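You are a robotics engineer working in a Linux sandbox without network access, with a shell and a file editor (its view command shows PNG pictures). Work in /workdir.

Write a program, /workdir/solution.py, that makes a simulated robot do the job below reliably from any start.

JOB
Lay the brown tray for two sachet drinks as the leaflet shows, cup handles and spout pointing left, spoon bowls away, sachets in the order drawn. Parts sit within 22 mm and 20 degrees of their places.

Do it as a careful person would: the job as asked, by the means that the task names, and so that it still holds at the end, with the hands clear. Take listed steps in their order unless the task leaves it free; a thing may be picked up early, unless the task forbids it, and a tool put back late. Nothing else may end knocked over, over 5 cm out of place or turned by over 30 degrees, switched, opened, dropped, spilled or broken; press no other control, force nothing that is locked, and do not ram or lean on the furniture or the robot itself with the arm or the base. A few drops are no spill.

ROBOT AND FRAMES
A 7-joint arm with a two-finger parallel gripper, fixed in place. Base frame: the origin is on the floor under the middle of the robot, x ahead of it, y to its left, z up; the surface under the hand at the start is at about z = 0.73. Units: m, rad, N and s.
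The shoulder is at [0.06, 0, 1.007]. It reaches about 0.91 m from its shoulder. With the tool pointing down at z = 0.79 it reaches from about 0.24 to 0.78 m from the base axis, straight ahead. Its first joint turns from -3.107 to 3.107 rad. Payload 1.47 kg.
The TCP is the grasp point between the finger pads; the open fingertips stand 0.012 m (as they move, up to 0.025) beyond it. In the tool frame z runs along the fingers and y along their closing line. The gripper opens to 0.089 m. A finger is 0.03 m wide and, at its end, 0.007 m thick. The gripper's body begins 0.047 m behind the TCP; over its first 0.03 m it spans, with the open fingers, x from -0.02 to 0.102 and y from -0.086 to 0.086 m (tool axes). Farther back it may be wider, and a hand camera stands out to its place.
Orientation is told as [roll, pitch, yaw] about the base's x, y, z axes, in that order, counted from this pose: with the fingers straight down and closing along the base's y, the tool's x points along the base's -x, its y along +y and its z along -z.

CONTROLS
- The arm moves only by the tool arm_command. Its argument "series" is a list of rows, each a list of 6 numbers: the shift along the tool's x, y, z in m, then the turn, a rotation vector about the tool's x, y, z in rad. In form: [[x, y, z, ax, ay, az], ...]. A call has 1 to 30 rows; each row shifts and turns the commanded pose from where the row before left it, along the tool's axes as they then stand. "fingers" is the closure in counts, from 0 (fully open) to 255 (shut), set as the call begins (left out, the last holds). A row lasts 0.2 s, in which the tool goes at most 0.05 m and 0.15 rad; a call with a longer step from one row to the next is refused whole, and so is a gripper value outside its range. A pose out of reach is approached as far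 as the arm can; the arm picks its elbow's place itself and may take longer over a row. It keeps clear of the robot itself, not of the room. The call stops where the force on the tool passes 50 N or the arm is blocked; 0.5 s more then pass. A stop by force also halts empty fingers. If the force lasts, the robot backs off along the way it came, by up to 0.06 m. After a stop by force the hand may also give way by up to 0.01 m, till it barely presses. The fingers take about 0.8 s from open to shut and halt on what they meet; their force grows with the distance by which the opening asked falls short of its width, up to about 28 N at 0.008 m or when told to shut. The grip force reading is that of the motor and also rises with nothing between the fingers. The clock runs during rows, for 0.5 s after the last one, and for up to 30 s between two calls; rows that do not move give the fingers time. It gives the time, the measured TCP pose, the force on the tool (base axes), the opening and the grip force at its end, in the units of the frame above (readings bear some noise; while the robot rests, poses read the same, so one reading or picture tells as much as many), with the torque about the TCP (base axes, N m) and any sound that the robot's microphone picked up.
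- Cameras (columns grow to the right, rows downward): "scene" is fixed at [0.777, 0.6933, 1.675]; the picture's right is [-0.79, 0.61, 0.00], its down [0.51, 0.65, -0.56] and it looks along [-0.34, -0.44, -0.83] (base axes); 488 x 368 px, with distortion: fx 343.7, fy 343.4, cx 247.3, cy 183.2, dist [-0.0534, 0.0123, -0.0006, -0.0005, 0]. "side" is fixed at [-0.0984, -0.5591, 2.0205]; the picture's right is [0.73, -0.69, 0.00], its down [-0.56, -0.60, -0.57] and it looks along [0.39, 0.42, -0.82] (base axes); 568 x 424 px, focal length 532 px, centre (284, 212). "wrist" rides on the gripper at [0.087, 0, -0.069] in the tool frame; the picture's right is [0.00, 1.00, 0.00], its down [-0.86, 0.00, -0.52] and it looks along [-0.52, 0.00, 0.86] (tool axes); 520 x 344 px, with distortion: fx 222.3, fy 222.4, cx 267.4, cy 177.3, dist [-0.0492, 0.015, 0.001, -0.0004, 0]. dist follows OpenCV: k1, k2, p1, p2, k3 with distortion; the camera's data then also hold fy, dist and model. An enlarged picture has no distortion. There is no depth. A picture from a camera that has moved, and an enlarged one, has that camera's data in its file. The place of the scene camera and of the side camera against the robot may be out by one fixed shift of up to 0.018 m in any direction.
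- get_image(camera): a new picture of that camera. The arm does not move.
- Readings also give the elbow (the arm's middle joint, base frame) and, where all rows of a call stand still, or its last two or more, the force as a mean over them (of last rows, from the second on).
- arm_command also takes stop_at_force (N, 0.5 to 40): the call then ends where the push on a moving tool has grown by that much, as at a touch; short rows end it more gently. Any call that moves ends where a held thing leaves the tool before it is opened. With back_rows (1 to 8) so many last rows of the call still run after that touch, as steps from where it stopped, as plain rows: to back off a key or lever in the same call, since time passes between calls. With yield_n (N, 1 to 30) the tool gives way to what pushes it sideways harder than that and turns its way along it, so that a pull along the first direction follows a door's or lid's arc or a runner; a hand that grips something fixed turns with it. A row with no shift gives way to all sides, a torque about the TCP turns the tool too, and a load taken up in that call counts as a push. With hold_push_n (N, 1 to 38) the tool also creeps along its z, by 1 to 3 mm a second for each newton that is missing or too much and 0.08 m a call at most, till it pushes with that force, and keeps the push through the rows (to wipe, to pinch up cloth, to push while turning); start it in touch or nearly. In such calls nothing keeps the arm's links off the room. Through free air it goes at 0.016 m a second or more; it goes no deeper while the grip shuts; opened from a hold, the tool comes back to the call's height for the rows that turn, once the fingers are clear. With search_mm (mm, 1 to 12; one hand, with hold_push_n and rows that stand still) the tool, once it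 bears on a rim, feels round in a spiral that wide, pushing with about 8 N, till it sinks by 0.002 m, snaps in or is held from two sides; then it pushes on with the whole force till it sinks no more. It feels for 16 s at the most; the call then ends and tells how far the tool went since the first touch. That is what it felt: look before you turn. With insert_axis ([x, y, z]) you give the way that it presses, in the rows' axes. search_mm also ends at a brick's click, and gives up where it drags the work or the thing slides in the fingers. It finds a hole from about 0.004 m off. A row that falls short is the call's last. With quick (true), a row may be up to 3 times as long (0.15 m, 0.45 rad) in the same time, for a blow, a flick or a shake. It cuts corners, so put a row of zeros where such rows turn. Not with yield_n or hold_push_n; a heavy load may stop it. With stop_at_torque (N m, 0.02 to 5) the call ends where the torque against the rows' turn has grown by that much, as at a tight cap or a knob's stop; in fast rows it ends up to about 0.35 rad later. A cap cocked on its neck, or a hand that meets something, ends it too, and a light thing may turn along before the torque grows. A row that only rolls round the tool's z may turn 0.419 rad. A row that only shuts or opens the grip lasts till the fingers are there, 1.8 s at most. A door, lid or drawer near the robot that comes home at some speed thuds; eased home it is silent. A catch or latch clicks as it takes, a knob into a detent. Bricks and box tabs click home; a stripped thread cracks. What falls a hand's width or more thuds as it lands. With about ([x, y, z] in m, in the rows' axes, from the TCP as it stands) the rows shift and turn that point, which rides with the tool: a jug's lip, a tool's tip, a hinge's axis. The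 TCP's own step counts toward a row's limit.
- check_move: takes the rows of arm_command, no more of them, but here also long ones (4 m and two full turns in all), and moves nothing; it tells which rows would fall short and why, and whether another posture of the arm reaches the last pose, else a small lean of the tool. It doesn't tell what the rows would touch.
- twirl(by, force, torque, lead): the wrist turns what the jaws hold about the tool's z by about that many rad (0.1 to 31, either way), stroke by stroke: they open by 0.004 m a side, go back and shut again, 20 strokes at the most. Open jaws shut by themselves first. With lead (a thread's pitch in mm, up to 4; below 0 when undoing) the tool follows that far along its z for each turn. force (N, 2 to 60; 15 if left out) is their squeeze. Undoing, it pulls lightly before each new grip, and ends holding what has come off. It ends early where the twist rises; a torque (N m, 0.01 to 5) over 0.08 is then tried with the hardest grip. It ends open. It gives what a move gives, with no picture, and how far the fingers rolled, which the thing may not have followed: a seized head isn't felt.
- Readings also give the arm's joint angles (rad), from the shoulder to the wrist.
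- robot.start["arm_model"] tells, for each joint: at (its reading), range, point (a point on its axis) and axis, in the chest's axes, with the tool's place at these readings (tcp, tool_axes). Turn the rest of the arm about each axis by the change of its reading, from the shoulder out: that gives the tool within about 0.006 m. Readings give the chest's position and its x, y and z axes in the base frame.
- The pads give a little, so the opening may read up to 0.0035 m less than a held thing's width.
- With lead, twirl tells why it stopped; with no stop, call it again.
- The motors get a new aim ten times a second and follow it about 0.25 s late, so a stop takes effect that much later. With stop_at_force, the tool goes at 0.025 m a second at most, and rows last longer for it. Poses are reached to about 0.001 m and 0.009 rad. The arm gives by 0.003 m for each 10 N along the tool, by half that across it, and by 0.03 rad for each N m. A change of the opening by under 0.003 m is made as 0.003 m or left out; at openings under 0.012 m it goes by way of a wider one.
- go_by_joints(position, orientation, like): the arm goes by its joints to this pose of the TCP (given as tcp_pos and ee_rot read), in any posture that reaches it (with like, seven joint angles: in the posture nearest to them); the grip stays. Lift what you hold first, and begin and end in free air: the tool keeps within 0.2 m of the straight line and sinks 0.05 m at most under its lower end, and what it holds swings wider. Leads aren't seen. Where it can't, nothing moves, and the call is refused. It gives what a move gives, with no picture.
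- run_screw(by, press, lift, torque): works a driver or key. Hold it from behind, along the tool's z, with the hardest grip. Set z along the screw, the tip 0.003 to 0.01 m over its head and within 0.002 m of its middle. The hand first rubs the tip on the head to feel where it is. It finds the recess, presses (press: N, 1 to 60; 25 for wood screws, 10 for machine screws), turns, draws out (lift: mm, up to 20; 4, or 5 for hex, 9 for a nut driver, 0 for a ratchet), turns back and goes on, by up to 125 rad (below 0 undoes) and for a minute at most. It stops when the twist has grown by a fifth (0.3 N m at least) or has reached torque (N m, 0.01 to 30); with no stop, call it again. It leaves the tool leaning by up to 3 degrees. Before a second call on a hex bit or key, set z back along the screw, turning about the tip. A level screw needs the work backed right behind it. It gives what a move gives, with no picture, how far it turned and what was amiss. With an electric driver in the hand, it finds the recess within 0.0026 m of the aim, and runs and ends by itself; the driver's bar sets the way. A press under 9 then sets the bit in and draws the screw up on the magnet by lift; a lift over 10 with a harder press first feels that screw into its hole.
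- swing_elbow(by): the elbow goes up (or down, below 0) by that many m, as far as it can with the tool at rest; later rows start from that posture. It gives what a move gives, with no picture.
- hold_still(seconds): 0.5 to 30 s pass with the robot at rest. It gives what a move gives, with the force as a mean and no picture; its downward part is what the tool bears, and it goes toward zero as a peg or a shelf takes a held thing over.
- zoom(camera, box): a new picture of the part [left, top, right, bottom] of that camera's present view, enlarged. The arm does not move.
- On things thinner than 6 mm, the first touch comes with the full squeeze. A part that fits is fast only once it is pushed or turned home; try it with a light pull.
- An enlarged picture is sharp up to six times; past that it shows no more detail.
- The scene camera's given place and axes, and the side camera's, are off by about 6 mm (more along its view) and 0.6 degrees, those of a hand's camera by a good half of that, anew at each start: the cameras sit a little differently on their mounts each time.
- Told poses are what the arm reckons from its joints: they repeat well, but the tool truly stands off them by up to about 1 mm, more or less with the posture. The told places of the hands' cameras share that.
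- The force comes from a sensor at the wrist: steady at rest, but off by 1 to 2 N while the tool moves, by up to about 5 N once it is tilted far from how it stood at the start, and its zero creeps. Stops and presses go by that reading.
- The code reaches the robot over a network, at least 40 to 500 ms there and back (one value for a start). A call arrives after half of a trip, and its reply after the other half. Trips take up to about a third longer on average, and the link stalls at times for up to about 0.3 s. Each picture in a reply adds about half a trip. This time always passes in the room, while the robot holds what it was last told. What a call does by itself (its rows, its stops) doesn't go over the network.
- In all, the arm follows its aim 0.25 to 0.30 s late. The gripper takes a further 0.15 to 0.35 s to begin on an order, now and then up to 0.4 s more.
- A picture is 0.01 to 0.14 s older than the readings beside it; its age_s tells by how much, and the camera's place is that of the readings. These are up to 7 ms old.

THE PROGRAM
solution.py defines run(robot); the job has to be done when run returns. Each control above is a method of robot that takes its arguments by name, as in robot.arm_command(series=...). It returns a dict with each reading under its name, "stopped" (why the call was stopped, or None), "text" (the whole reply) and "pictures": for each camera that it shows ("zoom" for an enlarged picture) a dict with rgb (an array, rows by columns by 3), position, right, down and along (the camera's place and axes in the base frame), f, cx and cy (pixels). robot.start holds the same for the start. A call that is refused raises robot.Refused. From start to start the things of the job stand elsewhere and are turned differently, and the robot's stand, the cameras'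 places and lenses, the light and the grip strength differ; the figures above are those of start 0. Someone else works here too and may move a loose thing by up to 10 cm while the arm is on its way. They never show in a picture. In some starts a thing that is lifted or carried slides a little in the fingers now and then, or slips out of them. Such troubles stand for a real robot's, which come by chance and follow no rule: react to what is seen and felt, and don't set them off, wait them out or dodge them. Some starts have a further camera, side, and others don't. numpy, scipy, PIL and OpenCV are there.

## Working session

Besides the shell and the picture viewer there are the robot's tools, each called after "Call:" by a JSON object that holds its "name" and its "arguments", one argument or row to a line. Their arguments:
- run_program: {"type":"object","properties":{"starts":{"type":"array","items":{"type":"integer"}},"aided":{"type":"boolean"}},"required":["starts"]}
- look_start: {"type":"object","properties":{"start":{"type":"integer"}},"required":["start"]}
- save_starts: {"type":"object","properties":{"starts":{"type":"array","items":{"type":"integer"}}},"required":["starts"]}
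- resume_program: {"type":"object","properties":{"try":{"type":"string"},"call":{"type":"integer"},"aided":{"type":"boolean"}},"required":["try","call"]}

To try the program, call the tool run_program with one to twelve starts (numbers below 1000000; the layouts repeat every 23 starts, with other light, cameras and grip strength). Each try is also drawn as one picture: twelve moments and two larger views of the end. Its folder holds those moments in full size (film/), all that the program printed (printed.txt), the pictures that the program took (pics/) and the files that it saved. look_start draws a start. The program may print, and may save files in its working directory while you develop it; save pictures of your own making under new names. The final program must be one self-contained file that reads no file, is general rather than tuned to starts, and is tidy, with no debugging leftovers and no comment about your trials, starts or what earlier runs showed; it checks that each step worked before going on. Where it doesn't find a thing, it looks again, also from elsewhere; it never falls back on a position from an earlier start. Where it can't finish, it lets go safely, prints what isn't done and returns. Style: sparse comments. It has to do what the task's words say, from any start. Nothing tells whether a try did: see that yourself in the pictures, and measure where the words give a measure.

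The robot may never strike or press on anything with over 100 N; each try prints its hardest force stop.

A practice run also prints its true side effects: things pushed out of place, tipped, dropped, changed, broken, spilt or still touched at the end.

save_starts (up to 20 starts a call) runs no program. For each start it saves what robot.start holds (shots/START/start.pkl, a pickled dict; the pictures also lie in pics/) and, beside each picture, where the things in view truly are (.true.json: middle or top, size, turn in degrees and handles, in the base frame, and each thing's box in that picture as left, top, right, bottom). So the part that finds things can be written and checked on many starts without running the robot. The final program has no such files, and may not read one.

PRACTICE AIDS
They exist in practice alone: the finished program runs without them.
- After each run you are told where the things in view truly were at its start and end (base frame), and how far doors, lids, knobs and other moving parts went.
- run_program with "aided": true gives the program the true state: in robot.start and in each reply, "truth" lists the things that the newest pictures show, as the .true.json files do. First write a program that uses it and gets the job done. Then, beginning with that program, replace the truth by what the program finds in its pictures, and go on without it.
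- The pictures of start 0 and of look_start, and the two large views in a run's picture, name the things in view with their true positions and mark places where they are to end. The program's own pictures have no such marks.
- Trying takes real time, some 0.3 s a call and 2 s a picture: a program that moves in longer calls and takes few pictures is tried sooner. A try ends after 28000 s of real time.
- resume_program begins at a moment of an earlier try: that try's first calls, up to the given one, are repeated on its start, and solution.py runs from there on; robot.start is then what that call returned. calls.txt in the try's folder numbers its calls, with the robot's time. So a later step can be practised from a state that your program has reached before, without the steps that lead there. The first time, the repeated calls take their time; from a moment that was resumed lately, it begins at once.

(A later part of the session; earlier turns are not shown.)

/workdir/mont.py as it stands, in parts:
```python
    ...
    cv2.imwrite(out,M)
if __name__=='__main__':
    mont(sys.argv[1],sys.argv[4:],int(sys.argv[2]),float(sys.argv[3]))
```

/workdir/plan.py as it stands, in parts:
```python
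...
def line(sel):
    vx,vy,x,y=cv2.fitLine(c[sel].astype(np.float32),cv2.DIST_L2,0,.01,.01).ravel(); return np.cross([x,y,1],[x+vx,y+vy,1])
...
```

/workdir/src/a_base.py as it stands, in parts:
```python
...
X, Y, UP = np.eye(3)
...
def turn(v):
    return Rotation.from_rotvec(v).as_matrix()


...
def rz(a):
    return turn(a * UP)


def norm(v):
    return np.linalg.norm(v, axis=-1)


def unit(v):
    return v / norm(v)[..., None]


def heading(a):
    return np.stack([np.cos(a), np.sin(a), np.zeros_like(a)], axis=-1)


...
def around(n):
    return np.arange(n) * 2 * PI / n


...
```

Call:
{"name": "run_program", "arguments": {
  "starts": [28,31,35,37,40,44],
  "aided": true
}}

```text
start 28: the program ran to its end; ended at 56 s after 46 calls; force stops 0; side effects: none; picture: runs/013_start28/film.png
truly, at the start (base frame, m): serving tray middle [0.47, -0.06, 0.74], turned -90.0 degrees; saucer middle [0.346, 0.3, 0.739], turned -95.0 degrees; cup middle [0.548, 0.249, 0.76], turned -20.0 degrees; spoon middle [0.507, 0.392, 0.809], turned -161.0 degrees; saucer middle [0.353, -0.399, 0.739], turned -96.0 degrees; cup middle [0.532, -0.372, 0.76], turned 29.0 degrees; spoon middle [0.511, 0.413, 0.809], turned 137.0 degrees; sachet rack middle [0.46, -0.547, 0.746], turned -104.0 degrees; orange sachet middle [0.696, -0.375, 0.775], turned -90.0 degrees; lemon sachet middle [0.632, -0.375, 0.775], turned -90.0 degrees; berry sachet middle [0.664, -0.375, 0.775], turned -90.0 degrees; hot water pot middle [0.714, 0.255, 0.776], turned -7.0 degrees; pot lid middle [0.642, 0.436, 0.744], turned -63.0 degrees; sugar bowl middle [0.741, -0.486, 0.757], turned -54.0 degrees; sugar lid middle [0.323, -0.573, 0.743], turned -18.0 degrees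; leaflet middle [0.763, -0.11, 0.863], turned -93.0 degrees
truly, at the end (base frame, m): serving tray middle [0.47, -0.06, 0.74], turned -90.0 degrees; saucer middle [0.346, 0.3, 0.739], turned -95.0 degrees; cup middle [0.548, 0.249, 0.76], turned -20.0 degrees; spoon middle [0.507, 0.392, 0.809], turned -161.0 degrees; saucer middle [0.353, -0.399, 0.739], turned -96.0 degrees; cup middle [0.532, -0.372, 0.76], turned 29.0 degrees; spoon middle [0.511, 0.413, 0.809], turned 137.0 degrees; sachet rack middle [0.46, -0.547, 0.746], turned -104.0 degrees; orange sachet middle [0.696, -0.375, 0.775], turned -90.0 degrees; lemon sachet middle [0.632, -0.375, 0.775], turned -90.0 degrees; berry sachet middle [0.664, -0.375, 0.775], turned -90.0 degrees; hot water pot middle [0.714, 0.255, 0.776], turned -7.0 degrees; pot lid middle [0.642, 0.436, 0.744], turned -63.0 degrees; sugar bowl middle [0.741, -0.486, 0.757], turned -54.0 degrees; sugar lid middle [0.323, -0.573, 0.743], turned -18.0 degrees; spoon pot middle [0.523, 0.401, 0.78], turned -95.0 degrees

start 31: the program ran to its end; ended at 67 s after 46 calls; force stops 0; side effects: none; picture: runs/013_start31/film.png
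truly, at the start (base frame, m): serving tray middle [0.47, -0.01, 0.74], turned -90.0 degrees; saucer middle [0.315, 0.378, 0.739], turned -114.0 degrees; cup middle [0.521, 0.298, 0.76], turned -27.0 degrees; spoon middle [0.584, 0.434, 0.809], turned -149.0 degrees; saucer middle [0.35, -0.35, 0.739], turned -84.0 degrees; cup middle [0.529, -0.314, 0.76], turned 25.0 degrees; spoon middle [0.583, 0.455, 0.809], turned 148.0 degrees; sachet rack middle [0.533, -0.475, 0.746], turned -6.0 degrees; orange sachet middle [0.696, -0.325, 0.775], turned -90.0 degrees; lemon sachet middle [0.632, -0.325, 0.775], turned -90.0 degrees; berry sachet middle [0.664, -0.325, 0.775], turned -90.0 degrees; hot water pot middle [0.723, 0.38, 0.776], turned -80.0 degrees; pot lid middle [0.365, 0.547, 0.743], turned -134.0 degrees; sugar bowl middle [0.747, -0.455, 0.757], turned -35.0 degrees; sugar lid middle [0.438, -0.559, 0.743], turned 19.0 degrees; spoon pot middle [0.597, 0.446, 0.78], turned -84.0 degrees
truly, at the end (base frame, m): serving tray middle [0.47, -0.01, 0.74], turned -90.0 degrees; saucer middle [0.315, 0.378, 0.739], turned -114.0 degrees; cup middle [0.521, 0.298, 0.76], turned -27.0 degrees; spoon middle [0.584, 0.434, 0.809], turned -149.0 degrees; saucer middle [0.35, -0.35, 0.739], turned -84.0 degrees; cup middle [0.529, -0.314, 0.76], turned 25.0 degrees; spoon middle [0.583, 0.455, 0.809], turned 148.0 degrees; sachet rack middle [0.533, -0.475, 0.746], turned -6.0 degrees; orange sachet middle [0.696, -0.325, 0.775], turned -90.0 degrees; lemon sachet middle [0.632, -0.325, 0.775], turned -90.0 degrees; berry sachet middle [0.664, -0.325, 0.775], turned -90.0 degrees; hot water pot middle [0.723, 0.38, 0.776], turned -80.0 degrees; pot lid middle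 [0.365, 0.547, 0.743], turned -134.0 degrees; sugar bowl middle [0.747, -0.455, 0.757], turned -35.0 degrees; sugar lid middle [0.438, -0.559, 0.743], turned 19.0 degrees; spoon pot middle [0.597, 0.446, 0.78], turned -84.0 degrees
truly, parts that move: light switch rocker turns from -7 (shut) to 7 (open) degrees: 7 at the start, 7 to 7 on the way, 7 at the end

start 35: the program ran to its end; ended at 63 s after 46 calls; force stops 0; side effects: none; picture: runs/013_start35/film.png
truly, at the start (base frame, m): serving tray middle [0.47, -0.01, 0.74], turned -90.0 degrees; saucer middle [0.356, 0.341, 0.739], turned -83.0 degrees; cup middle [0.526, 0.299, 0.76], turned -14.0 degrees; spoon middle [0.505, 0.415, 0.809], turned -156.0 degrees; saucer middle [0.35, -0.339, 0.739], turned -82.0 degrees; cup middle [0.529, -0.314, 0.76], turned 25.0 degrees; spoon middle [0.507, 0.436, 0.809], turned 142.0 degrees; sachet rack middle [0.373, -0.501, 0.746], turned -44.0 degrees; orange sachet middle [0.696, -0.325, 0.775], turned -90.0 degrees; lemon sachet middle [0.632, -0.325, 0.775], turned -90.0 degrees; berry sachet middle [0.664, -0.325, 0.775], turned -90.0 degrees; hot water pot middle [0.795, 0.33, 0.776], turned -28.0 degrees; pot lid middle [0.378, 0.596, 0.743], turned -37.0 degrees; sugar bowl middle [0.613, -0.483, 0.757], turned 165.0 degrees; sugar lid middle [0.511, -0.527, 0.743], turned 3.0 degrees; spoon pot middle [0.52, 0.425, 0.78], turned -90.0 degrees
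truly, at the end (base frame, m): serving tray middle [0.47, -0.01, 0.74], turned -90.0 degrees; saucer middle [0.356, 0.341, 0.739], turned -83.0 degrees; cup middle [0.526, 0.299, 0.76], turned -14.0 degrees; spoon middle [0.505, 0.415, 0.809], turned -156.0 degrees; saucer middle [0.35, -0.339, 0.739], turned -82.0 degrees; cup middle [0.529, -0.314, 0.76], turned 25.0 degrees; spoon middle [0.507, 0.436, 0.809], turned 142.0 degrees; sachet rack middle [0.373, -0.501, 0.746], turned -44.0 degrees; orange sachet middle [0.696, -0.325, 0.775], turned -90.0 degrees; lemon sachet middle [0.632, -0.325, 0.775], turned -90.0 degrees; berry sachet middle [0.664, -0.325, 0.775], turned -90.0 degrees; hot water pot middle [0.795, 0.33, 0.776], turned -28.0 degrees; pot lid middle [0.378, 0.596, 0.743], turned -37.0 degrees; sugar bowl middle [0.613, -0.483, 0.757], turned 165.0 degrees; sugar lid middle [0.511, -0.527, 0.743], turned 3.0 degrees; spoon pot middle [0.52, 0.425, 0.78], turned -90.0 degrees
truly, parts that move: light switch rocker turns from -7 (shut) to 7 (open) degrees: 7 at the start, 7 to 7 on the way, 7 at the end

start 37: the program ran to its end; ended at 63 s after 46 calls; force stops 0; side effects: none; picture: runs/013_start37/film.png
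truly, at the start (base frame, m): serving tray middle [0.494, -0.023, 0.74], turned -90.0 degrees; saucer middle [0.344, 0.32, 0.739], turned -91.0 degrees; cup middle [0.529, 0.295, 0.76], turned -25.0 degrees; spoon middle [0.548, 0.416, 0.809], turned -168.0 degrees; saucer middle [0.353, -0.362, 0.739], turned -83.0 degrees; cup middle [0.528, -0.364, 0.76], turned 101.0 degrees; spoon middle [0.554, 0.435, 0.809], turned 129.0 degrees; sachet rack middle [0.762, -0.39, 0.746], turned 14.0 degrees; orange sachet middle [0.696, -0.325, 0.775], turned -90.0 degrees; lemon sachet middle [0.632, -0.325, 0.775], turned -90.0 degrees; berry sachet middle [0.664, -0.325, 0.775], turned -90.0 degrees; hot water pot middle [0.721, 0.331, 0.776], turned -43.0 degrees; pot lid middle [0.327, 0.584, 0.743], turned -109.0 degrees; sugar bowl middle [0.631, -0.504, 0.757], turned 62.0 degrees; sugar lid middle [0.42, -0.543, 0.743], turned -12.0 degrees
truly, at the end (base frame, m): serving tray middle [0.494, -0.023, 0.74], turned -90.0 degrees; saucer middle [0.344, 0.32, 0.739], turned -91.0 degrees; cup middle [0.529, 0.295, 0.76], turned -25.0 degrees; spoon middle [0.548, 0.416, 0.809], turned -168.0 degrees; saucer middle [0.353, -0.362, 0.739], turned -83.0 degrees; cup middle [0.528, -0.364, 0.76], turned 101.0 degrees; spoon middle [0.554, 0.435, 0.809], turned 129.0 degrees; sachet rack middle [0.762, -0.39, 0.746], turned 14.0 degrees; orange sachet middle [0.696, -0.325, 0.775], turned -90.0 degrees; lemon sachet middle [0.632, -0.325, 0.775], turned -90.0 degrees; berry sachet middle [0.664, -0.325, 0.775], turned -90.0 degrees; hot water pot middle [0.721, 0.331, 0.776], turned -43.0 degrees; pot lid middle [0.327, 0.584, 0.743], turned -109.0 degrees; sugar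 bowl middle [0.631, -0.504, 0.757], turned 62.0 degrees; sugar lid middle [0.42, -0.543, 0.743], turned -12.0 degrees; spoon pot middle [0.565, 0.422, 0.78], turned -102.0 degrees
truly, parts that move: light switch rocker turns from -7 (shut) to 7 (open) degrees: 7 at the start, 7 to 7 on the way, 7 at the end

start 40: the program ran to its end; ended at 56 s after 46 calls; force stops 0; side effects: none; picture: runs/013_start40/film.png
truly, at the start (base frame, m): serving tray middle [0.47, 0.09, 0.74], turned -90.0 degrees; saucer middle [0.349, 0.414, 0.739], turned -91.0 degrees; cup middle [0.555, 0.391, 0.76], turned -8.0 degrees; spoon middle [0.529, 0.535, 0.809], turned -127.0 degrees; saucer middle [0.322, -0.269, 0.739], turned 52.0 degrees; cup middle [0.508, -0.237, 0.76], turned 13.0 degrees; spoon middle [0.52, 0.554, 0.809], turned 170.0 degrees; sachet rack middle [0.596, -0.367, 0.746], turned -115.0 degrees; orange sachet middle [0.696, -0.225, 0.775], turned -90.0 degrees; lemon sachet middle [0.632, -0.225, 0.775], turned -90.0 degrees; berry sachet middle [0.664, -0.225, 0.775], turned -90.0 degrees; hot water pot middle [0.735, 0.421, 0.776], turned -79.0 degrees; pot lid middle [0.317, 0.591, 0.743], turned 83.0 degrees; sugar bowl middle [0.722, -0.37, 0.757], turned 130.0 degrees; sugar lid middle [0.394, -0.443, 0.743], turned -173.0 degrees
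truly, at the end (base frame, m): serving tray middle [0.47, 0.09, 0.74], turned -90.0 degrees; saucer middle [0.349, 0.414, 0.739], turned -91.0 degrees; cup middle [0.555, 0.391, 0.76], turned -8.0 degrees; spoon middle [0.529, 0.535, 0.809], turned -127.0 degrees; saucer middle [0.322, -0.269, 0.739], turned 52.0 degrees; cup middle [0.508, -0.237, 0.76], turned 13.0 degrees; spoon middle [0.52, 0.554, 0.809], turned 170.0 degrees; sachet rack middle [0.596, -0.367, 0.746], turned -115.0 degrees; orange sachet middle [0.696, -0.225, 0.775], turned -90.0 degrees; lemon sachet middle [0.632, -0.225, 0.775], turned -90.0 degrees; berry sachet middle [0.664, -0.225, 0.775], turned -90.0 degrees; hot water pot middle [0.735, 0.421, 0.776], turned -79.0 degrees; pot lid middle [0.317, 0.591, 0.743], turned 83.0 degrees; sugar bowl middle [0.722, -0.37, 0.757], turned 130.0 degrees; sugar lid middle [0.394, -0.443, 0.743], turned -173.0 degrees; spoon pot middle [0.537, 0.551, 0.78], turned -61.0 degrees
truly, parts that move: light switch rocker turns from -7 (shut) to 7 (open) degrees: 7 at the start, 7 to 7 on the way, 7 at the end

start 44: the program ran to its end; ended at 78 s after 46 calls; force stops 0; side effects: none; picture: runs/013_start44/film.png
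truly, at the start (base frame, m): serving tray middle [0.47, -0.06, 0.74], turned -90.0 degrees; saucer middle [0.359, 0.271, 0.739], turned -94.0 degrees; cup middle [0.568, 0.248, 0.76], turned -21.0 degrees; spoon middle [0.529, 0.39, 0.809], turned -159.0 degrees; saucer middle [0.362, -0.444, 0.739], turned -93.0 degrees; cup middle [0.529, -0.364, 0.76], turned 25.0 degrees; spoon middle [0.532, 0.411, 0.809], turned 139.0 degrees; sachet rack middle [0.493, -0.581, 0.746], turned 88.0 degrees; orange sachet middle [0.696, -0.375, 0.775], turned -90.0 degrees; lemon sachet middle [0.632, -0.375, 0.775], turned -90.0 degrees; berry sachet middle [0.664, -0.375, 0.775], turned -90.0 degrees; hot water pot middle [0.783, 0.29, 0.776], turned -71.0 degrees; pot lid middle [0.392, 0.45, 0.743], turned -150.0 degrees; sugar bowl middle [0.578, -0.492, 0.757], turned 87.0 degrees; sugar lid middle [0.33, -0.581, 0.743], turned -112.0 degrees; leaflet middle [0.791, -0.054, 0.863], turned -92.0 degrees
truly, at the end (base frame, m): serving tray middle [0.47, -0.06, 0.74], turned -90.0 degrees; saucer middle [0.359, 0.271, 0.739], turned -94.0 degrees; cup middle [0.568, 0.248, 0.76], turned -21.0 degrees; spoon middle [0.529, 0.39, 0.809], turned -159.0 degrees; saucer middle [0.362, -0.444, 0.739], turned -93.0 degrees; cup middle [0.529, -0.364, 0.76], turned 25.0 degrees; spoon middle [0.532, 0.411, 0.809], turned 139.0 degrees; sachet rack middle [0.493, -0.581, 0.746], turned 88.0 degrees; orange sachet middle [0.696, -0.375, 0.775], turned -90.0 degrees; lemon sachet middle [0.632, -0.375, 0.775], turned -90.0 degrees; berry sachet middle [0.664, -0.375, 0.775], turned -90.0 degrees; hot water pot middle [0.783, 0.29, 0.776], turned -71.0 degrees; pot lid middle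 [0.392, 0.45, 0.743], turned -150.0 degrees; sugar bowl middle [0.578, -0.492, 0.757], turned 87.0 degrees; sugar lid middle [0.33, -0.581, 0.743], turned -112.0 degrees; spoon pot middle [0.544, 0.399, 0.78], turned -93.0 degrees
truly, parts that move: light switch rocker turns from -7 (shut) to 7 (open) degrees: 7 at the start, 7 to 7 on the way, 7 at the end
```

```bash
cd /workdir && for s in 28 31 35 37 40 44; do cp runs/013_start$s/gather.pkl data/g$s.pkl; done; python3 - <<'E'
import pickle,glob,cv2,numpy as np
rows=[]
for s in (0,3,15,28,31,35,37,40,44):
    d=pickle.load(open(f'data/g{s}.pkl','rb'))
    ims=[]
    for tag in ('leaflet','spoon','berry sachet','hot water pot','sachet rack'):
        sh=[x for x in d['shots'] if x['tag']==tag]
        im=cv2.resize(sh[0]['pic']['rgb'][...,::-1],(390,260),interpolation=cv2.INTER_AREA) if sh else np.zeros((260,390,3),np.uint8)
        ims.append(im)
    r=np.hstack(ims); cv2.putText(r,str(s),(5,20),0,0.7,(0,255,255),2); rows.append(r)
cv2.imwrite('pics/var.png',np.vstack(rows[2:]))
E
```

```text
(no output)
```

View /workdir/pics/var.png

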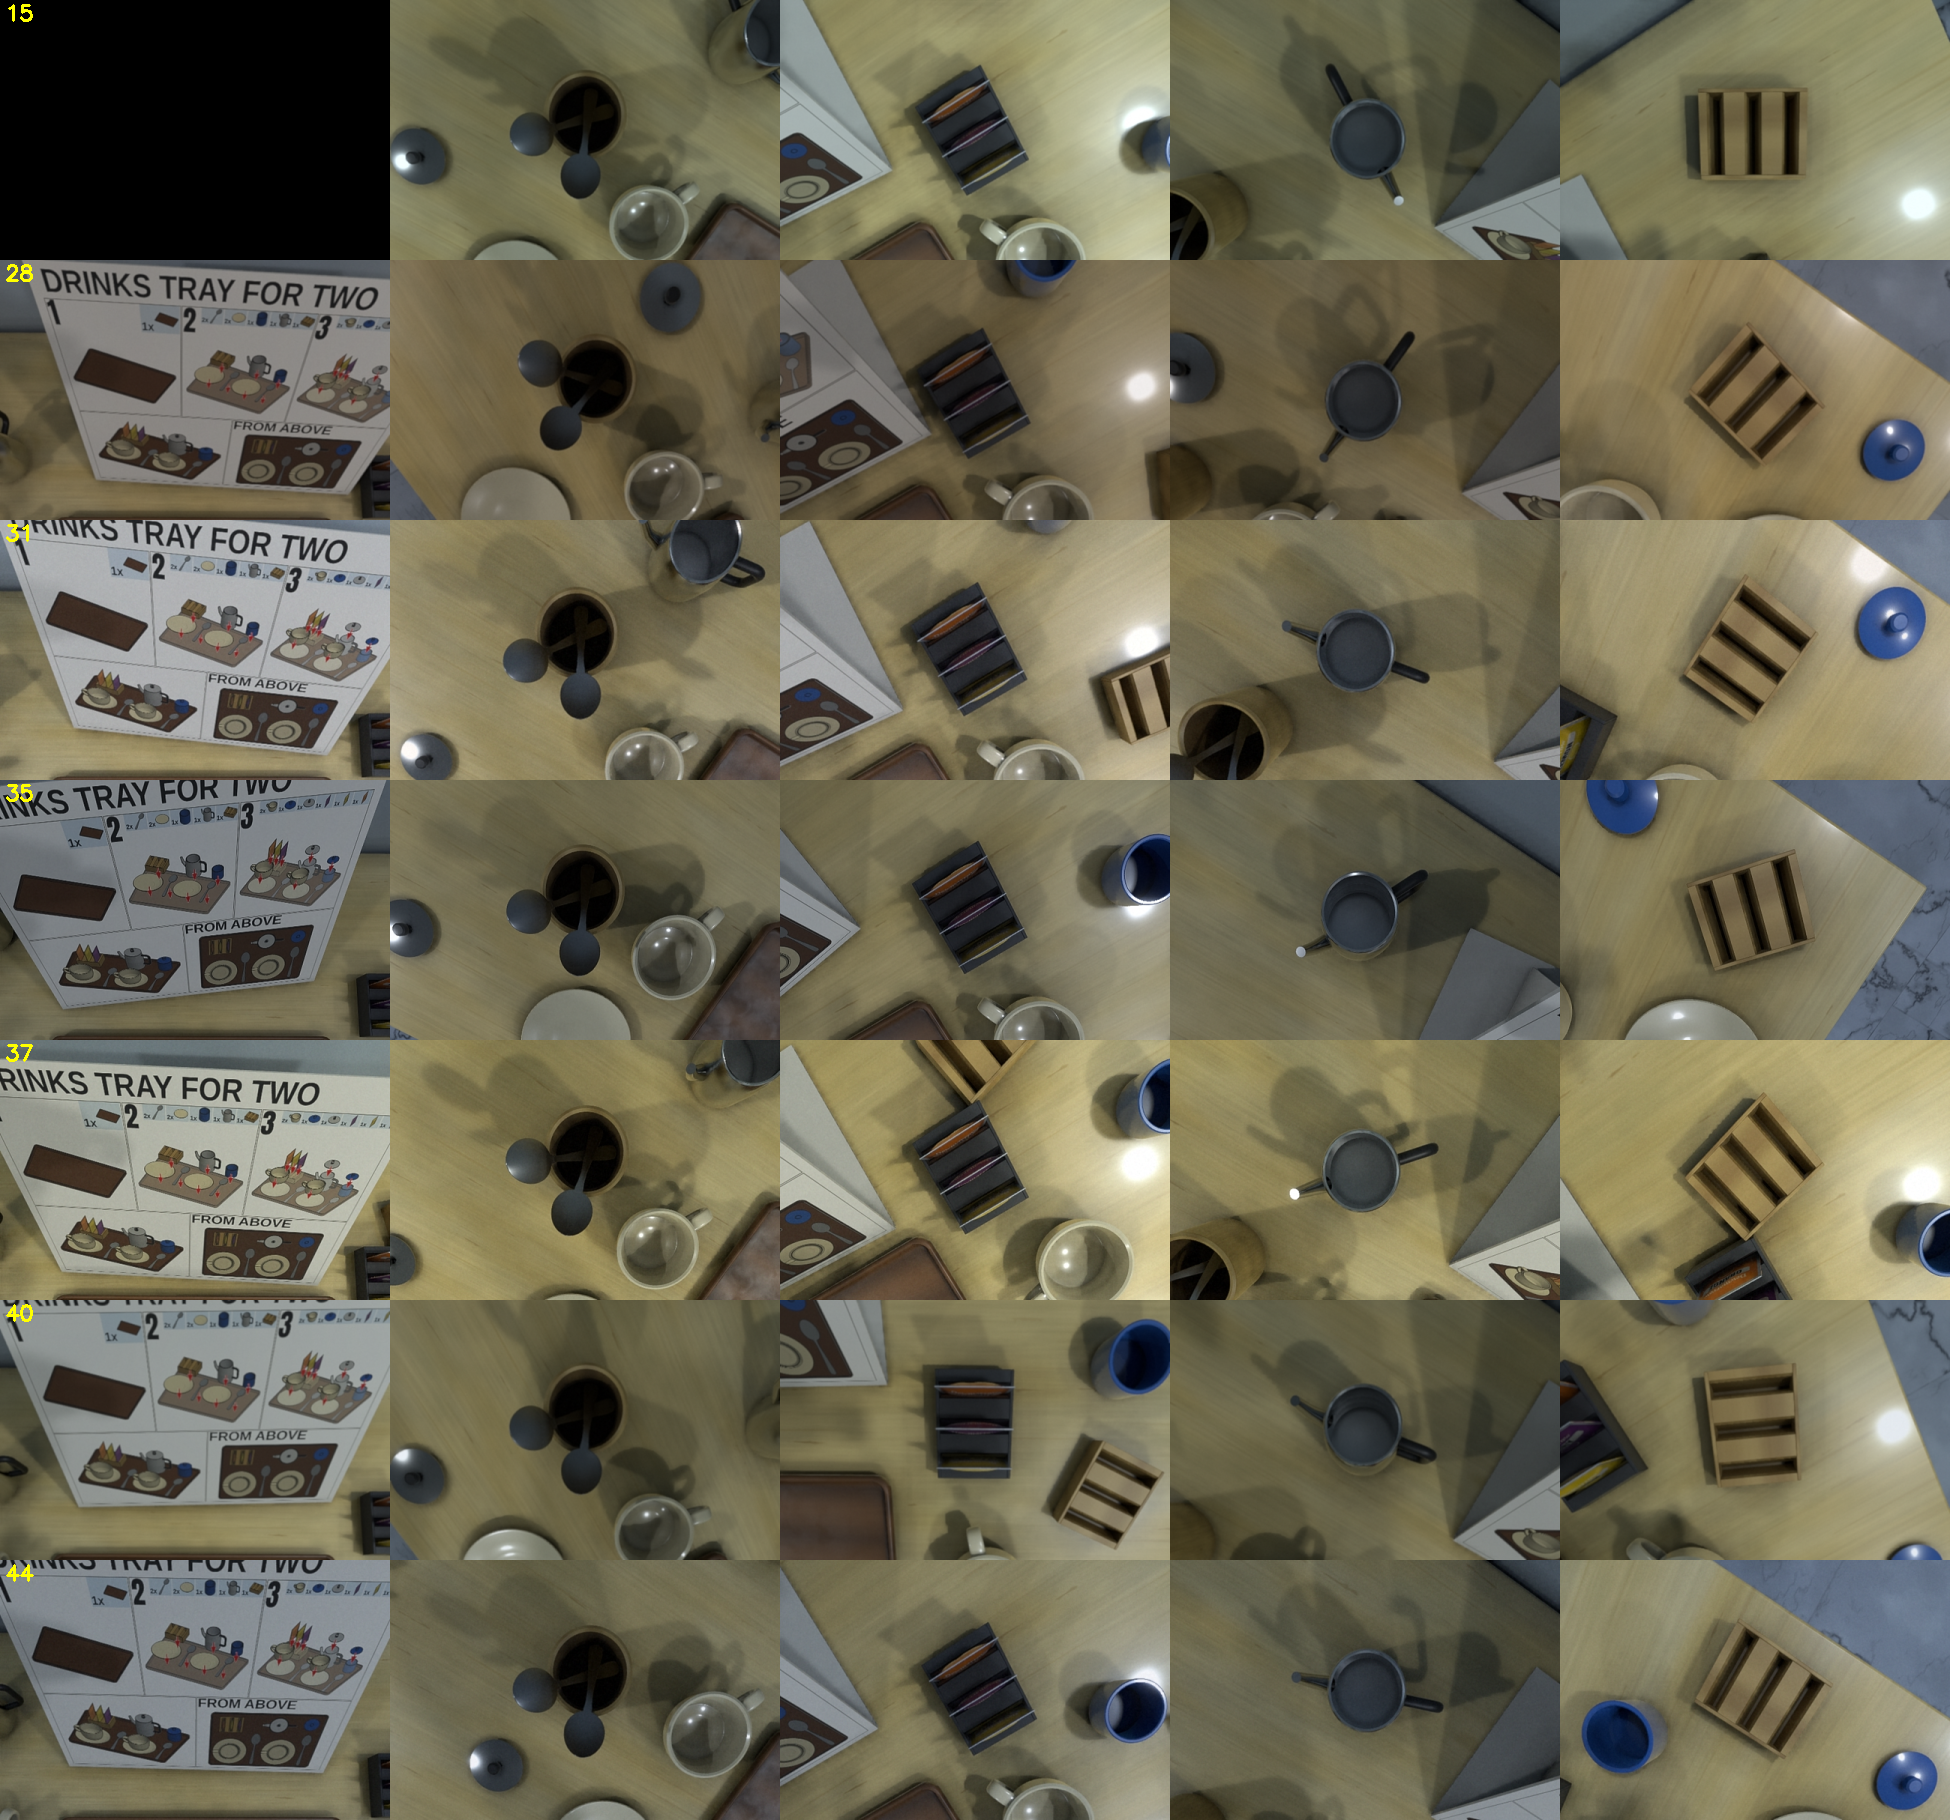

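```bash
cd /workdir && cat > colstat.py <<'E'
import pickle,glob,numpy as np,cv2
np.set_printoptions(precision=2,suppress=True,linewidth=170)
def proj(c,P):
    v=P-np.array(c['position']); z=v@c['along']
    return np.stack([c['cx']+c['f']*(v@c['right'])/z,c['cy']+c['f']*(v@c['down'])/z],-1)
def feat(rgb):
    x=np.log(cv2.GaussianBlur(rgb.astype(np.float32),(0,0),1)+6); return np.stack([x[...,1],x[...,2]-x[...,1],x[...,0]-x[...,1]],-1)
def ring(r,z,n=24):
    a=np.arange(n)*2*np.pi/n; return np.c_[r*np.cos(a),r*np.sin(a),np.full(n,z)]
out={}
for f in sorted(glob.glob('data/g*.pkl')):
    d=pickle.load(open(f,'rb'))
    sv=[s for s in d['shots'] if s['tag']=='survey']
    ref=np.median(np.concatenate([feat(s['pic']['rgb']).reshape(-1,3) for s in sv]),0)
    print(f,'ref',ref,[np.median(feat(s['pic']['rgb']).reshape(-1,3),0) for s in sv])
    for t in d['things']:
        n=t['name']; c=np.array(t['centre']); c[2]=0; y=np.radians(t['yaw']); h=np.array([np.cos(y),np.sin(y),0])
        pts={'saucer':{'':ring(.055,.745)},'cup':{'rim':ring(.045,.79)-.0135*h,'in':ring(.02,.79)-.0135*h},'sugar bowl':{'rim':ring(.027,.785),'in':ring(.012,.785)},'sugar lid':{'':ring(.02,.74)},'pot lid':{'':ring(.024,.74),'knob':ring(.003,.757)},
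         'hot water pot':{'in':ring(.018,.822)-.004*h,'handle':ring(.002,.815)+.052*h},'serving tray':{'':ring(.1,.735)},'spoon pot':{'rim':ring(.039,.83),'in':ring(.02,.83)},'sachet rack':{'div':ring(.004,.762)+.016*np.array([-h[1],h[0],0]),'slot':ring(.002,.762)},'leaflet':{'':ring(.01,.96)+[.04,0,0]}}.get(n,{})
        for k,P in pts.items():
            for s in d['shots']:
                if s['tag']=='leaflet':continue
                uv=proj(s['pic'],P+c); H,W=s['pic']['rgb'].shape[:2]
                if (uv<0).any() or (uv[:,0]>W-1).any() or (uv[:,1]>H-1).any(): continue
                F=feat(s['pic']['rgb']); v=np.median(F[uv[:,1].round().astype(int),uv[:,0].round().astype(int)],0)
                u2=proj(s['pic'],ring(.11,.73)+c); u2=np.clip(u2,0,[W-1,H-1]).astype(int)
                loc=np.median(F[u2[:,1],u2[:,0]],0)
                out.setdefault(n+' '+k,[]).append(v-[loc[0],ref[1],ref[2]])
for k,v in out.items():
    v=np.array(v); print(f'{k:24s}',len(v),'p3',np.percentile(v,3,0),'med',np.median(v,0),'p97',np.percentile(v,97,0))
E
python3 colstat.py
```

```text
data/g0.pkl ref [ 4.78 -0.31  0.12] [array([ 4.53, -0.27,  0.13], dtype=float32), array([ 4.71, -0.3 ,  0.12], dtype=float32), array([ 4.78, -0.39,  0.12], dtype=float32), array([ 4.84, -0.32,  0.12], dtype=float32), array([ 4.8 ,  0.01, -0.03], dtype=float32)]
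data/g15.pkl ref [ 4.83 -0.21  0.  ] [array([ 4.5 , -0.17,  0.03], dtype=float32), array([ 4.77, -0.25,  0.  ], dtype=float32), array([ 4.79, -0.29,  0.01], dtype=float32), array([ 4.88, -0.22,  0.01], dtype=float32), array([ 4.99,  0.1 , -0.14], dtype=float32)]
data/g19.pkl ref [ 4.77 -0.22 -0.01] [array([ 4.63, -0.17, -0.  ], dtype=float32), array([ 4.8 , -0.25, -0.01], dtype=float32), array([ 4.69, -0.26, -0.01], dtype=float32), array([ 4.79, -0.17, -0.  ], dtype=float32), array([ 4.93, -0.22, -0.01], dtype=float32)]
data/g28.pkl ref [ 4.57 -0.25  0.1 ] [array([ 4.38, -0.2 ,  0.12], dtype=float32), array([ 4.57, -0.29,  0.1 ], dtype=float32), array([ 4.59, -0.32,  0.1 ], dtype=float32), array([ 4.56, -0.2 ,  0.1 ], dtype=float32), array([ 4.58, -0.15,  0.05], dtype=float32)]
data/g3.pkl ref [ 4.62 -0.24  0.04] [array([ 4.26, -0.19,  0.06], dtype=float32), array([ 4.52, -0.27,  0.04], dtype=float32), array([ 4.56, -0.31,  0.04], dtype=float32), array([ 4.75, -0.25,  0.04], dtype=float32), array([ 4.82,  0.06, -0.1 ], dtype=float32)]
data/g31.pkl ref [ 4.83 -0.19  0.06] [array([ 4.43, -0.15,  0.08], dtype=float32), array([ 4.84, -0.24,  0.06], dtype=float32), array([ 4.85, -0.28,  0.06], dtype=float32), array([ 4.83, -0.18,  0.06], dtype=float32), array([ 4.85,  0.11, -0.08], dtype=float32)]
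data/g35.pkl ref [ 4.7  -0.18  0.04] [array([ 4.21, -0.14,  0.06], dtype=float32), array([ 4.63, -0.21,  0.04], dtype=float32), array([ 4.73, -0.26,  0.04], dtype=float32), array([ 4.8 , -0.18,  0.05], dtype=float32), array([ 4.72,  0.13, -0.1 ], dtype=float32)]
data/g37.pkl ref [ 4.98 -0.29  0.06] [array([ 4.56, -0.24,  0.08], dtype=float32), array([ 4.82, -0.33,  0.06], dtype=float32), array([ 5.  , -0.37,  0.07], dtype=float32), array([ 5.05, -0.28,  0.06], dtype=float32), array([ 5.08, -0.  , -0.07], dtype=float32)]
data/g40.pkl ref [ 4.71 -0.22  0.03] [array([ 4.61, -0.2 ,  0.05], dtype=float32), array([ 4.52, -0.17,  0.04], dtype=float32), array([ 4.65, -0.3 ,  0.04], dtype=float32), array([ 4.93, -0.25,  0.04], dtype=float32), array([ 4.77,  0.1 , -0.11], dtype=float32)]
data/g44.pkl ref [ 4.72 -0.18  0.03] [array([ 4.46, -0.12,  0.05], dtype=float32), array([ 4.74, -0.22,  0.03], dtype=float32), array([ 4.66, -0.25,  0.03], dtype=float32), array([ 4.83, -0.16,  0.03], dtype=float32), array([ 4.8, -0.1, -0. ], dtype=float32)]
sugar bowl rim           24 p3 [-0.86  0.5  -0.49] med [-0.66  0.63 -0.36] p97 [-0.54  0.75 -0.22]
sugar bowl in            28 p3 [-2.3   0.59 -0.86] med [-1.46  0.8  -0.37] p97 [-1.17  1.04 -0.26]
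sugar lid                79 p3 [-0.66  0.68 -0.57] med [-0.54  0.74 -0.5 ] p97 [-0.37  0.78 -0.38]
sachet rack div          35 p3 [-0.2  -0.19  0.04] med [-0.12 -0.12  0.08] p97 [-0.03 -0.01  0.09]
sachet rack slot         35 p3 [-2.12 -0.52  0.07] med [-1.04 -0.28  0.13] p97 [-0.69 -0.06  0.22]
saucer                   47 p3 [ 0.06  0.08 -0.06] med [ 0.13  0.1  -0.05] p97 [ 0.23  0.13 -0.05]
cup rim                  51 p3 [-0.12  0.04 -0.05] med [ 0.19  0.07 -0.04] p97 [ 0.5   0.1  -0.03]
cup in                   63 p3 [-0.43  0.04 -0.05] med [-0.18  0.07 -0.04] p97 [ 0.18  0.1  -0.03]
serving tray             11 p3 [-0.04 -0.    0.12] med [-0.02  0.03  0.17] p97 [-0.01  0.1   0.18]
hot water pot in         25 p3 [-1.19  0.27 -0.16] med [-0.99  0.29 -0.14] p97 [-0.53  0.32 -0.12]
hot water pot handle     27 p3 [-1.43 -0.02 -0.13] med [-1.05  0.22 -0.09] p97 [-0.37  0.28 -0.01]
pot lid                  35 p3 [-0.71  0.25 -0.17] med [-0.6   0.27 -0.13] p97 [-0.38  0.31 -0.12]
pot lid knob             39 p3 [-1.38  0.25 -0.15] med [-1.23  0.27 -0.11] p97 [-0.4   0.32 -0.09]
spoon pot rim            17 p3 [-0.49 -0.15  0.03] med [-0.37 -0.12  0.04] p97 [-0.28 -0.1   0.05]
spoon pot in             20 p3 [-2.64 -0.15  0.01] med [-2.28 -0.01  0.07] p97 [-1.82  0.15  0.13]
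```

```bash
cd /workdir && cat > geo.py <<'E'
exec(open('src/a_base.py').read())
import pickle,glob
np.set_printoptions(precision=2,suppress=True,linewidth=170)
class V:
    def __init__(s,c):
        s.c=c; s.p0=np.array(c['position']); s.R0=np.column_stack([c['right'],c['down'],c['along']])
        x=np.log(cv2.GaussianBlur(c['rgb'].astype(np.float32),(0,0),0.8)+6); s.F=np.stack([x[...,1],x[...,2]-x[...,1],x[...,0]-x[...,1]],-1)
        s.fix=np.zeros(6)
    def proj(s,P,fix=None):
        fix=s.fix if fix is None else fix
        v=((P-s.p0)@s.R0-fix[:3])@turn(fix[3:]); return v[...,:2]/v[...,2:]*s.c['f']+[s.c['cx'],s.c['cy']]
    def samp(s,uv,W): return map_coordinates(s.F@np.float32(W),[uv[...,1],uv[...,0]],order=1,mode='nearest')
    def edges(s,P,N,W,rng):
        a=s.proj(P); T=np.cross(UP,N); t=unit(s.proj(P+1e-3*T)-a); n=np.c_[t[:,1],-t[:,0]]; sc=((s.proj(P+1e-3*N)-a)*n).sum(1); n*=np.sign(sc)[:,None]
        k=np.arange(-rng*np.abs(sc).mean(),rng*np.abs(sc).mean(),0.5); pr=s.samp(a[:,None]+k[:,None]*n[:,None],W)
        g=pr[:,:-2]-pr[:,2:]; i=np.clip(g.argmax(1),1,g.shape[1]-2); r=np.arange(len(i)); y0,y1,y2=g[r,i-1],g[r,i],g[r,i+1]
        d=k[i+1]+0.25*(y0-y2)/np.minimum(y0-2*y1+y2,-1e-6); return a+d[:,None]*n,n/np.abs(sc)[:,None]
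    def rect(s,c,yaw,z,half,res=0.00025):
        g=np.arange(-half,half,res); u,v=np.meshgrid(g,-g); P=np.stack([u,v,0*u],-1)@rz(yaw).T+[c[0],c[1],z]
        uv=s.proj(P).astype(np.float32); return cv2.remap(s.c['rgb'],uv[...,0],uv[...,1],cv2.INTER_CUBIC)
def calib(d,free=False,R0=0.029,Z0=0.7365):
    t=[t for t in d['things'] if t['name']=='sugar lid'][0]; vs=[V(s['pic']) for s in d['shots'] if s['tag']=='calib']
    N=heading(around(72)); x=np.r_[np.zeros(6),t['centre'][:2],Z0,R0]
    for rng in (9,4,2):
        P=lambda x:np.r_[x[6:8],x[8] if free else Z0]+(x[9] if free else R0)*N
        for v in vs: v.fix=x[:6]
        E=[v.edges(P(x),N,[0,1,-1],rng) for v in vs]
        f=lambda x:np.concatenate([((v.proj(P(x),x[:6])-e)*n).sum(1) for v,(e,n) in zip(vs,E)]+[x[3:6]/0.01])
        r=least_squares(f,x,loss='cauchy',f_scale=0.3,x_scale=1e-3); x=r.x
    return x,t,np.median(np.abs(r.fun))
if __name__=='__main__':
  for f in sorted(glob.glob('data/g*.pkl')):
    d=pickle.load(open(f,'rb')); x,t,res=calib(d,True)
    print(f,'dp',x[:3]*1e3,'dr',np.degrees(x[3:6]),'xy err',(x[6:8]-t['centre'][:2])*1e3,'z,r',x[8:]*1e3,'res %.2f'%res)
E
python3 geo.py
```

```text
data/g0.pkl dp [-1.68  2.15  3.57] dr [-0.01  0.02  0.06] xy err [-1.2   0.67] z,r [737.55  29.03] res 0.09
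data/g15.pkl dp [ 0.41  2.33 -5.08] dr [ 0.02 -0.08 -0.05] xy err [0.58 0.  ] z,r [737.87  29.09] res 0.08
data/g19.pkl dp [-3.46 -1.63  2.31] dr [ 0.15 -0.04 -0.28] xy err [-0.89  0.78] z,r [736.9   29.18] res 0.11
data/g28.pkl dp [-0.71 -1.79 -1.74] dr [ 0.1  -0.12  0.13] xy err [-0.25 -0.41] z,r [736.96  29.08] res 0.10
data/g3.pkl dp [-0.38  1.77 -0.79] dr [ 0.09 -0.59  1.9 ] xy err [ 0.43 -0.43] z,r [737.87  29.13] res 0.08
data/g31.pkl dp [ 4.86 -0.86  3.37] dr [-0.05 -0.23  0.4 ] xy err [-0.15 -1.34] z,r [737.23  29.07] res 0.07
data/g35.pkl dp [1.11 1.03 0.97] dr [-0.18  0.29 -0.71] xy err [0.59 0.19] z,r [736.39  29.05] res 0.05
data/g37.pkl dp [0.05 1.96 1.99] dr [-0.1  -0.44  1.21] xy err [ 0.58 -0.59] z,r [737.74  29.12] res 0.08
data/g40.pkl dp [-3.22  3.48 -0.07] dr [ 0.02 -1.1   4.14] xy err [0.31 0.14] z,r [737.53  29.16] res 0.12
data/g44.pkl dp [-0.99  0.45  1.09] dr [-0.08 -0.54  0.04] xy err [-0.77  1.4 ] z,r [738.28  29.06] res 0.16
```

```bash
cd /workdir && sed -i 's|+\[x\[3:6\]/0.01\])|+[x[3:6]/0.004])|; s/R0=0.029,Z0=0.7365/R0=0.0291,Z0=0.7373/' geo.py && cat > geo2.py <<'E'
from geo import *
ims=[]
d=pickle.load(open('data/g31.pkl','rb')); x,_,_=calib(d)
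for name,z,off in (('sachet rack',0.762,0),('berry sachet',0.762,0),('hot water pot',0.822,0.0),('cup',0.79,0.0135),('sugar bowl',0.785,0),('pot lid',0.737,0)):
    s=[s for s in d['shots'] if s['tag']==name][0]; t=min([t for t in d['things'] if t['name']==name],key=lambda t:norm(np.array(t['centre'])[:2]-s['target'][:2]))
    v=V(s['pic']); v.fix=x[:6]; yaw=np.radians(t['yaw']); c=np.array(t['centre'])-off*heading(yaw)
    im=v.rect(c,yaw,z,0.08)[...,::-1]; im=(255*(im/255.)**0.6).astype(np.uint8).copy()
    for k in range(-80,81,10):
        p=320+k*4; cv2.line(im,(p,316),(p,324),(0,0,255),1); cv2.line(im,(316,p),(324,p),(0,0,255),1)
    cv2.putText(im,name+str(((v.p0-c)@rz(yaw)).round(3)),(5,20),0,0.6,(0,0,255),1); ims.append(im)
cv2.imwrite('pics/geo.png',np.vstack([np.hstack(ims[:3]),np.hstack(ims[3:])]))
E
python3 geo2.py
```

```text
(no output)
```

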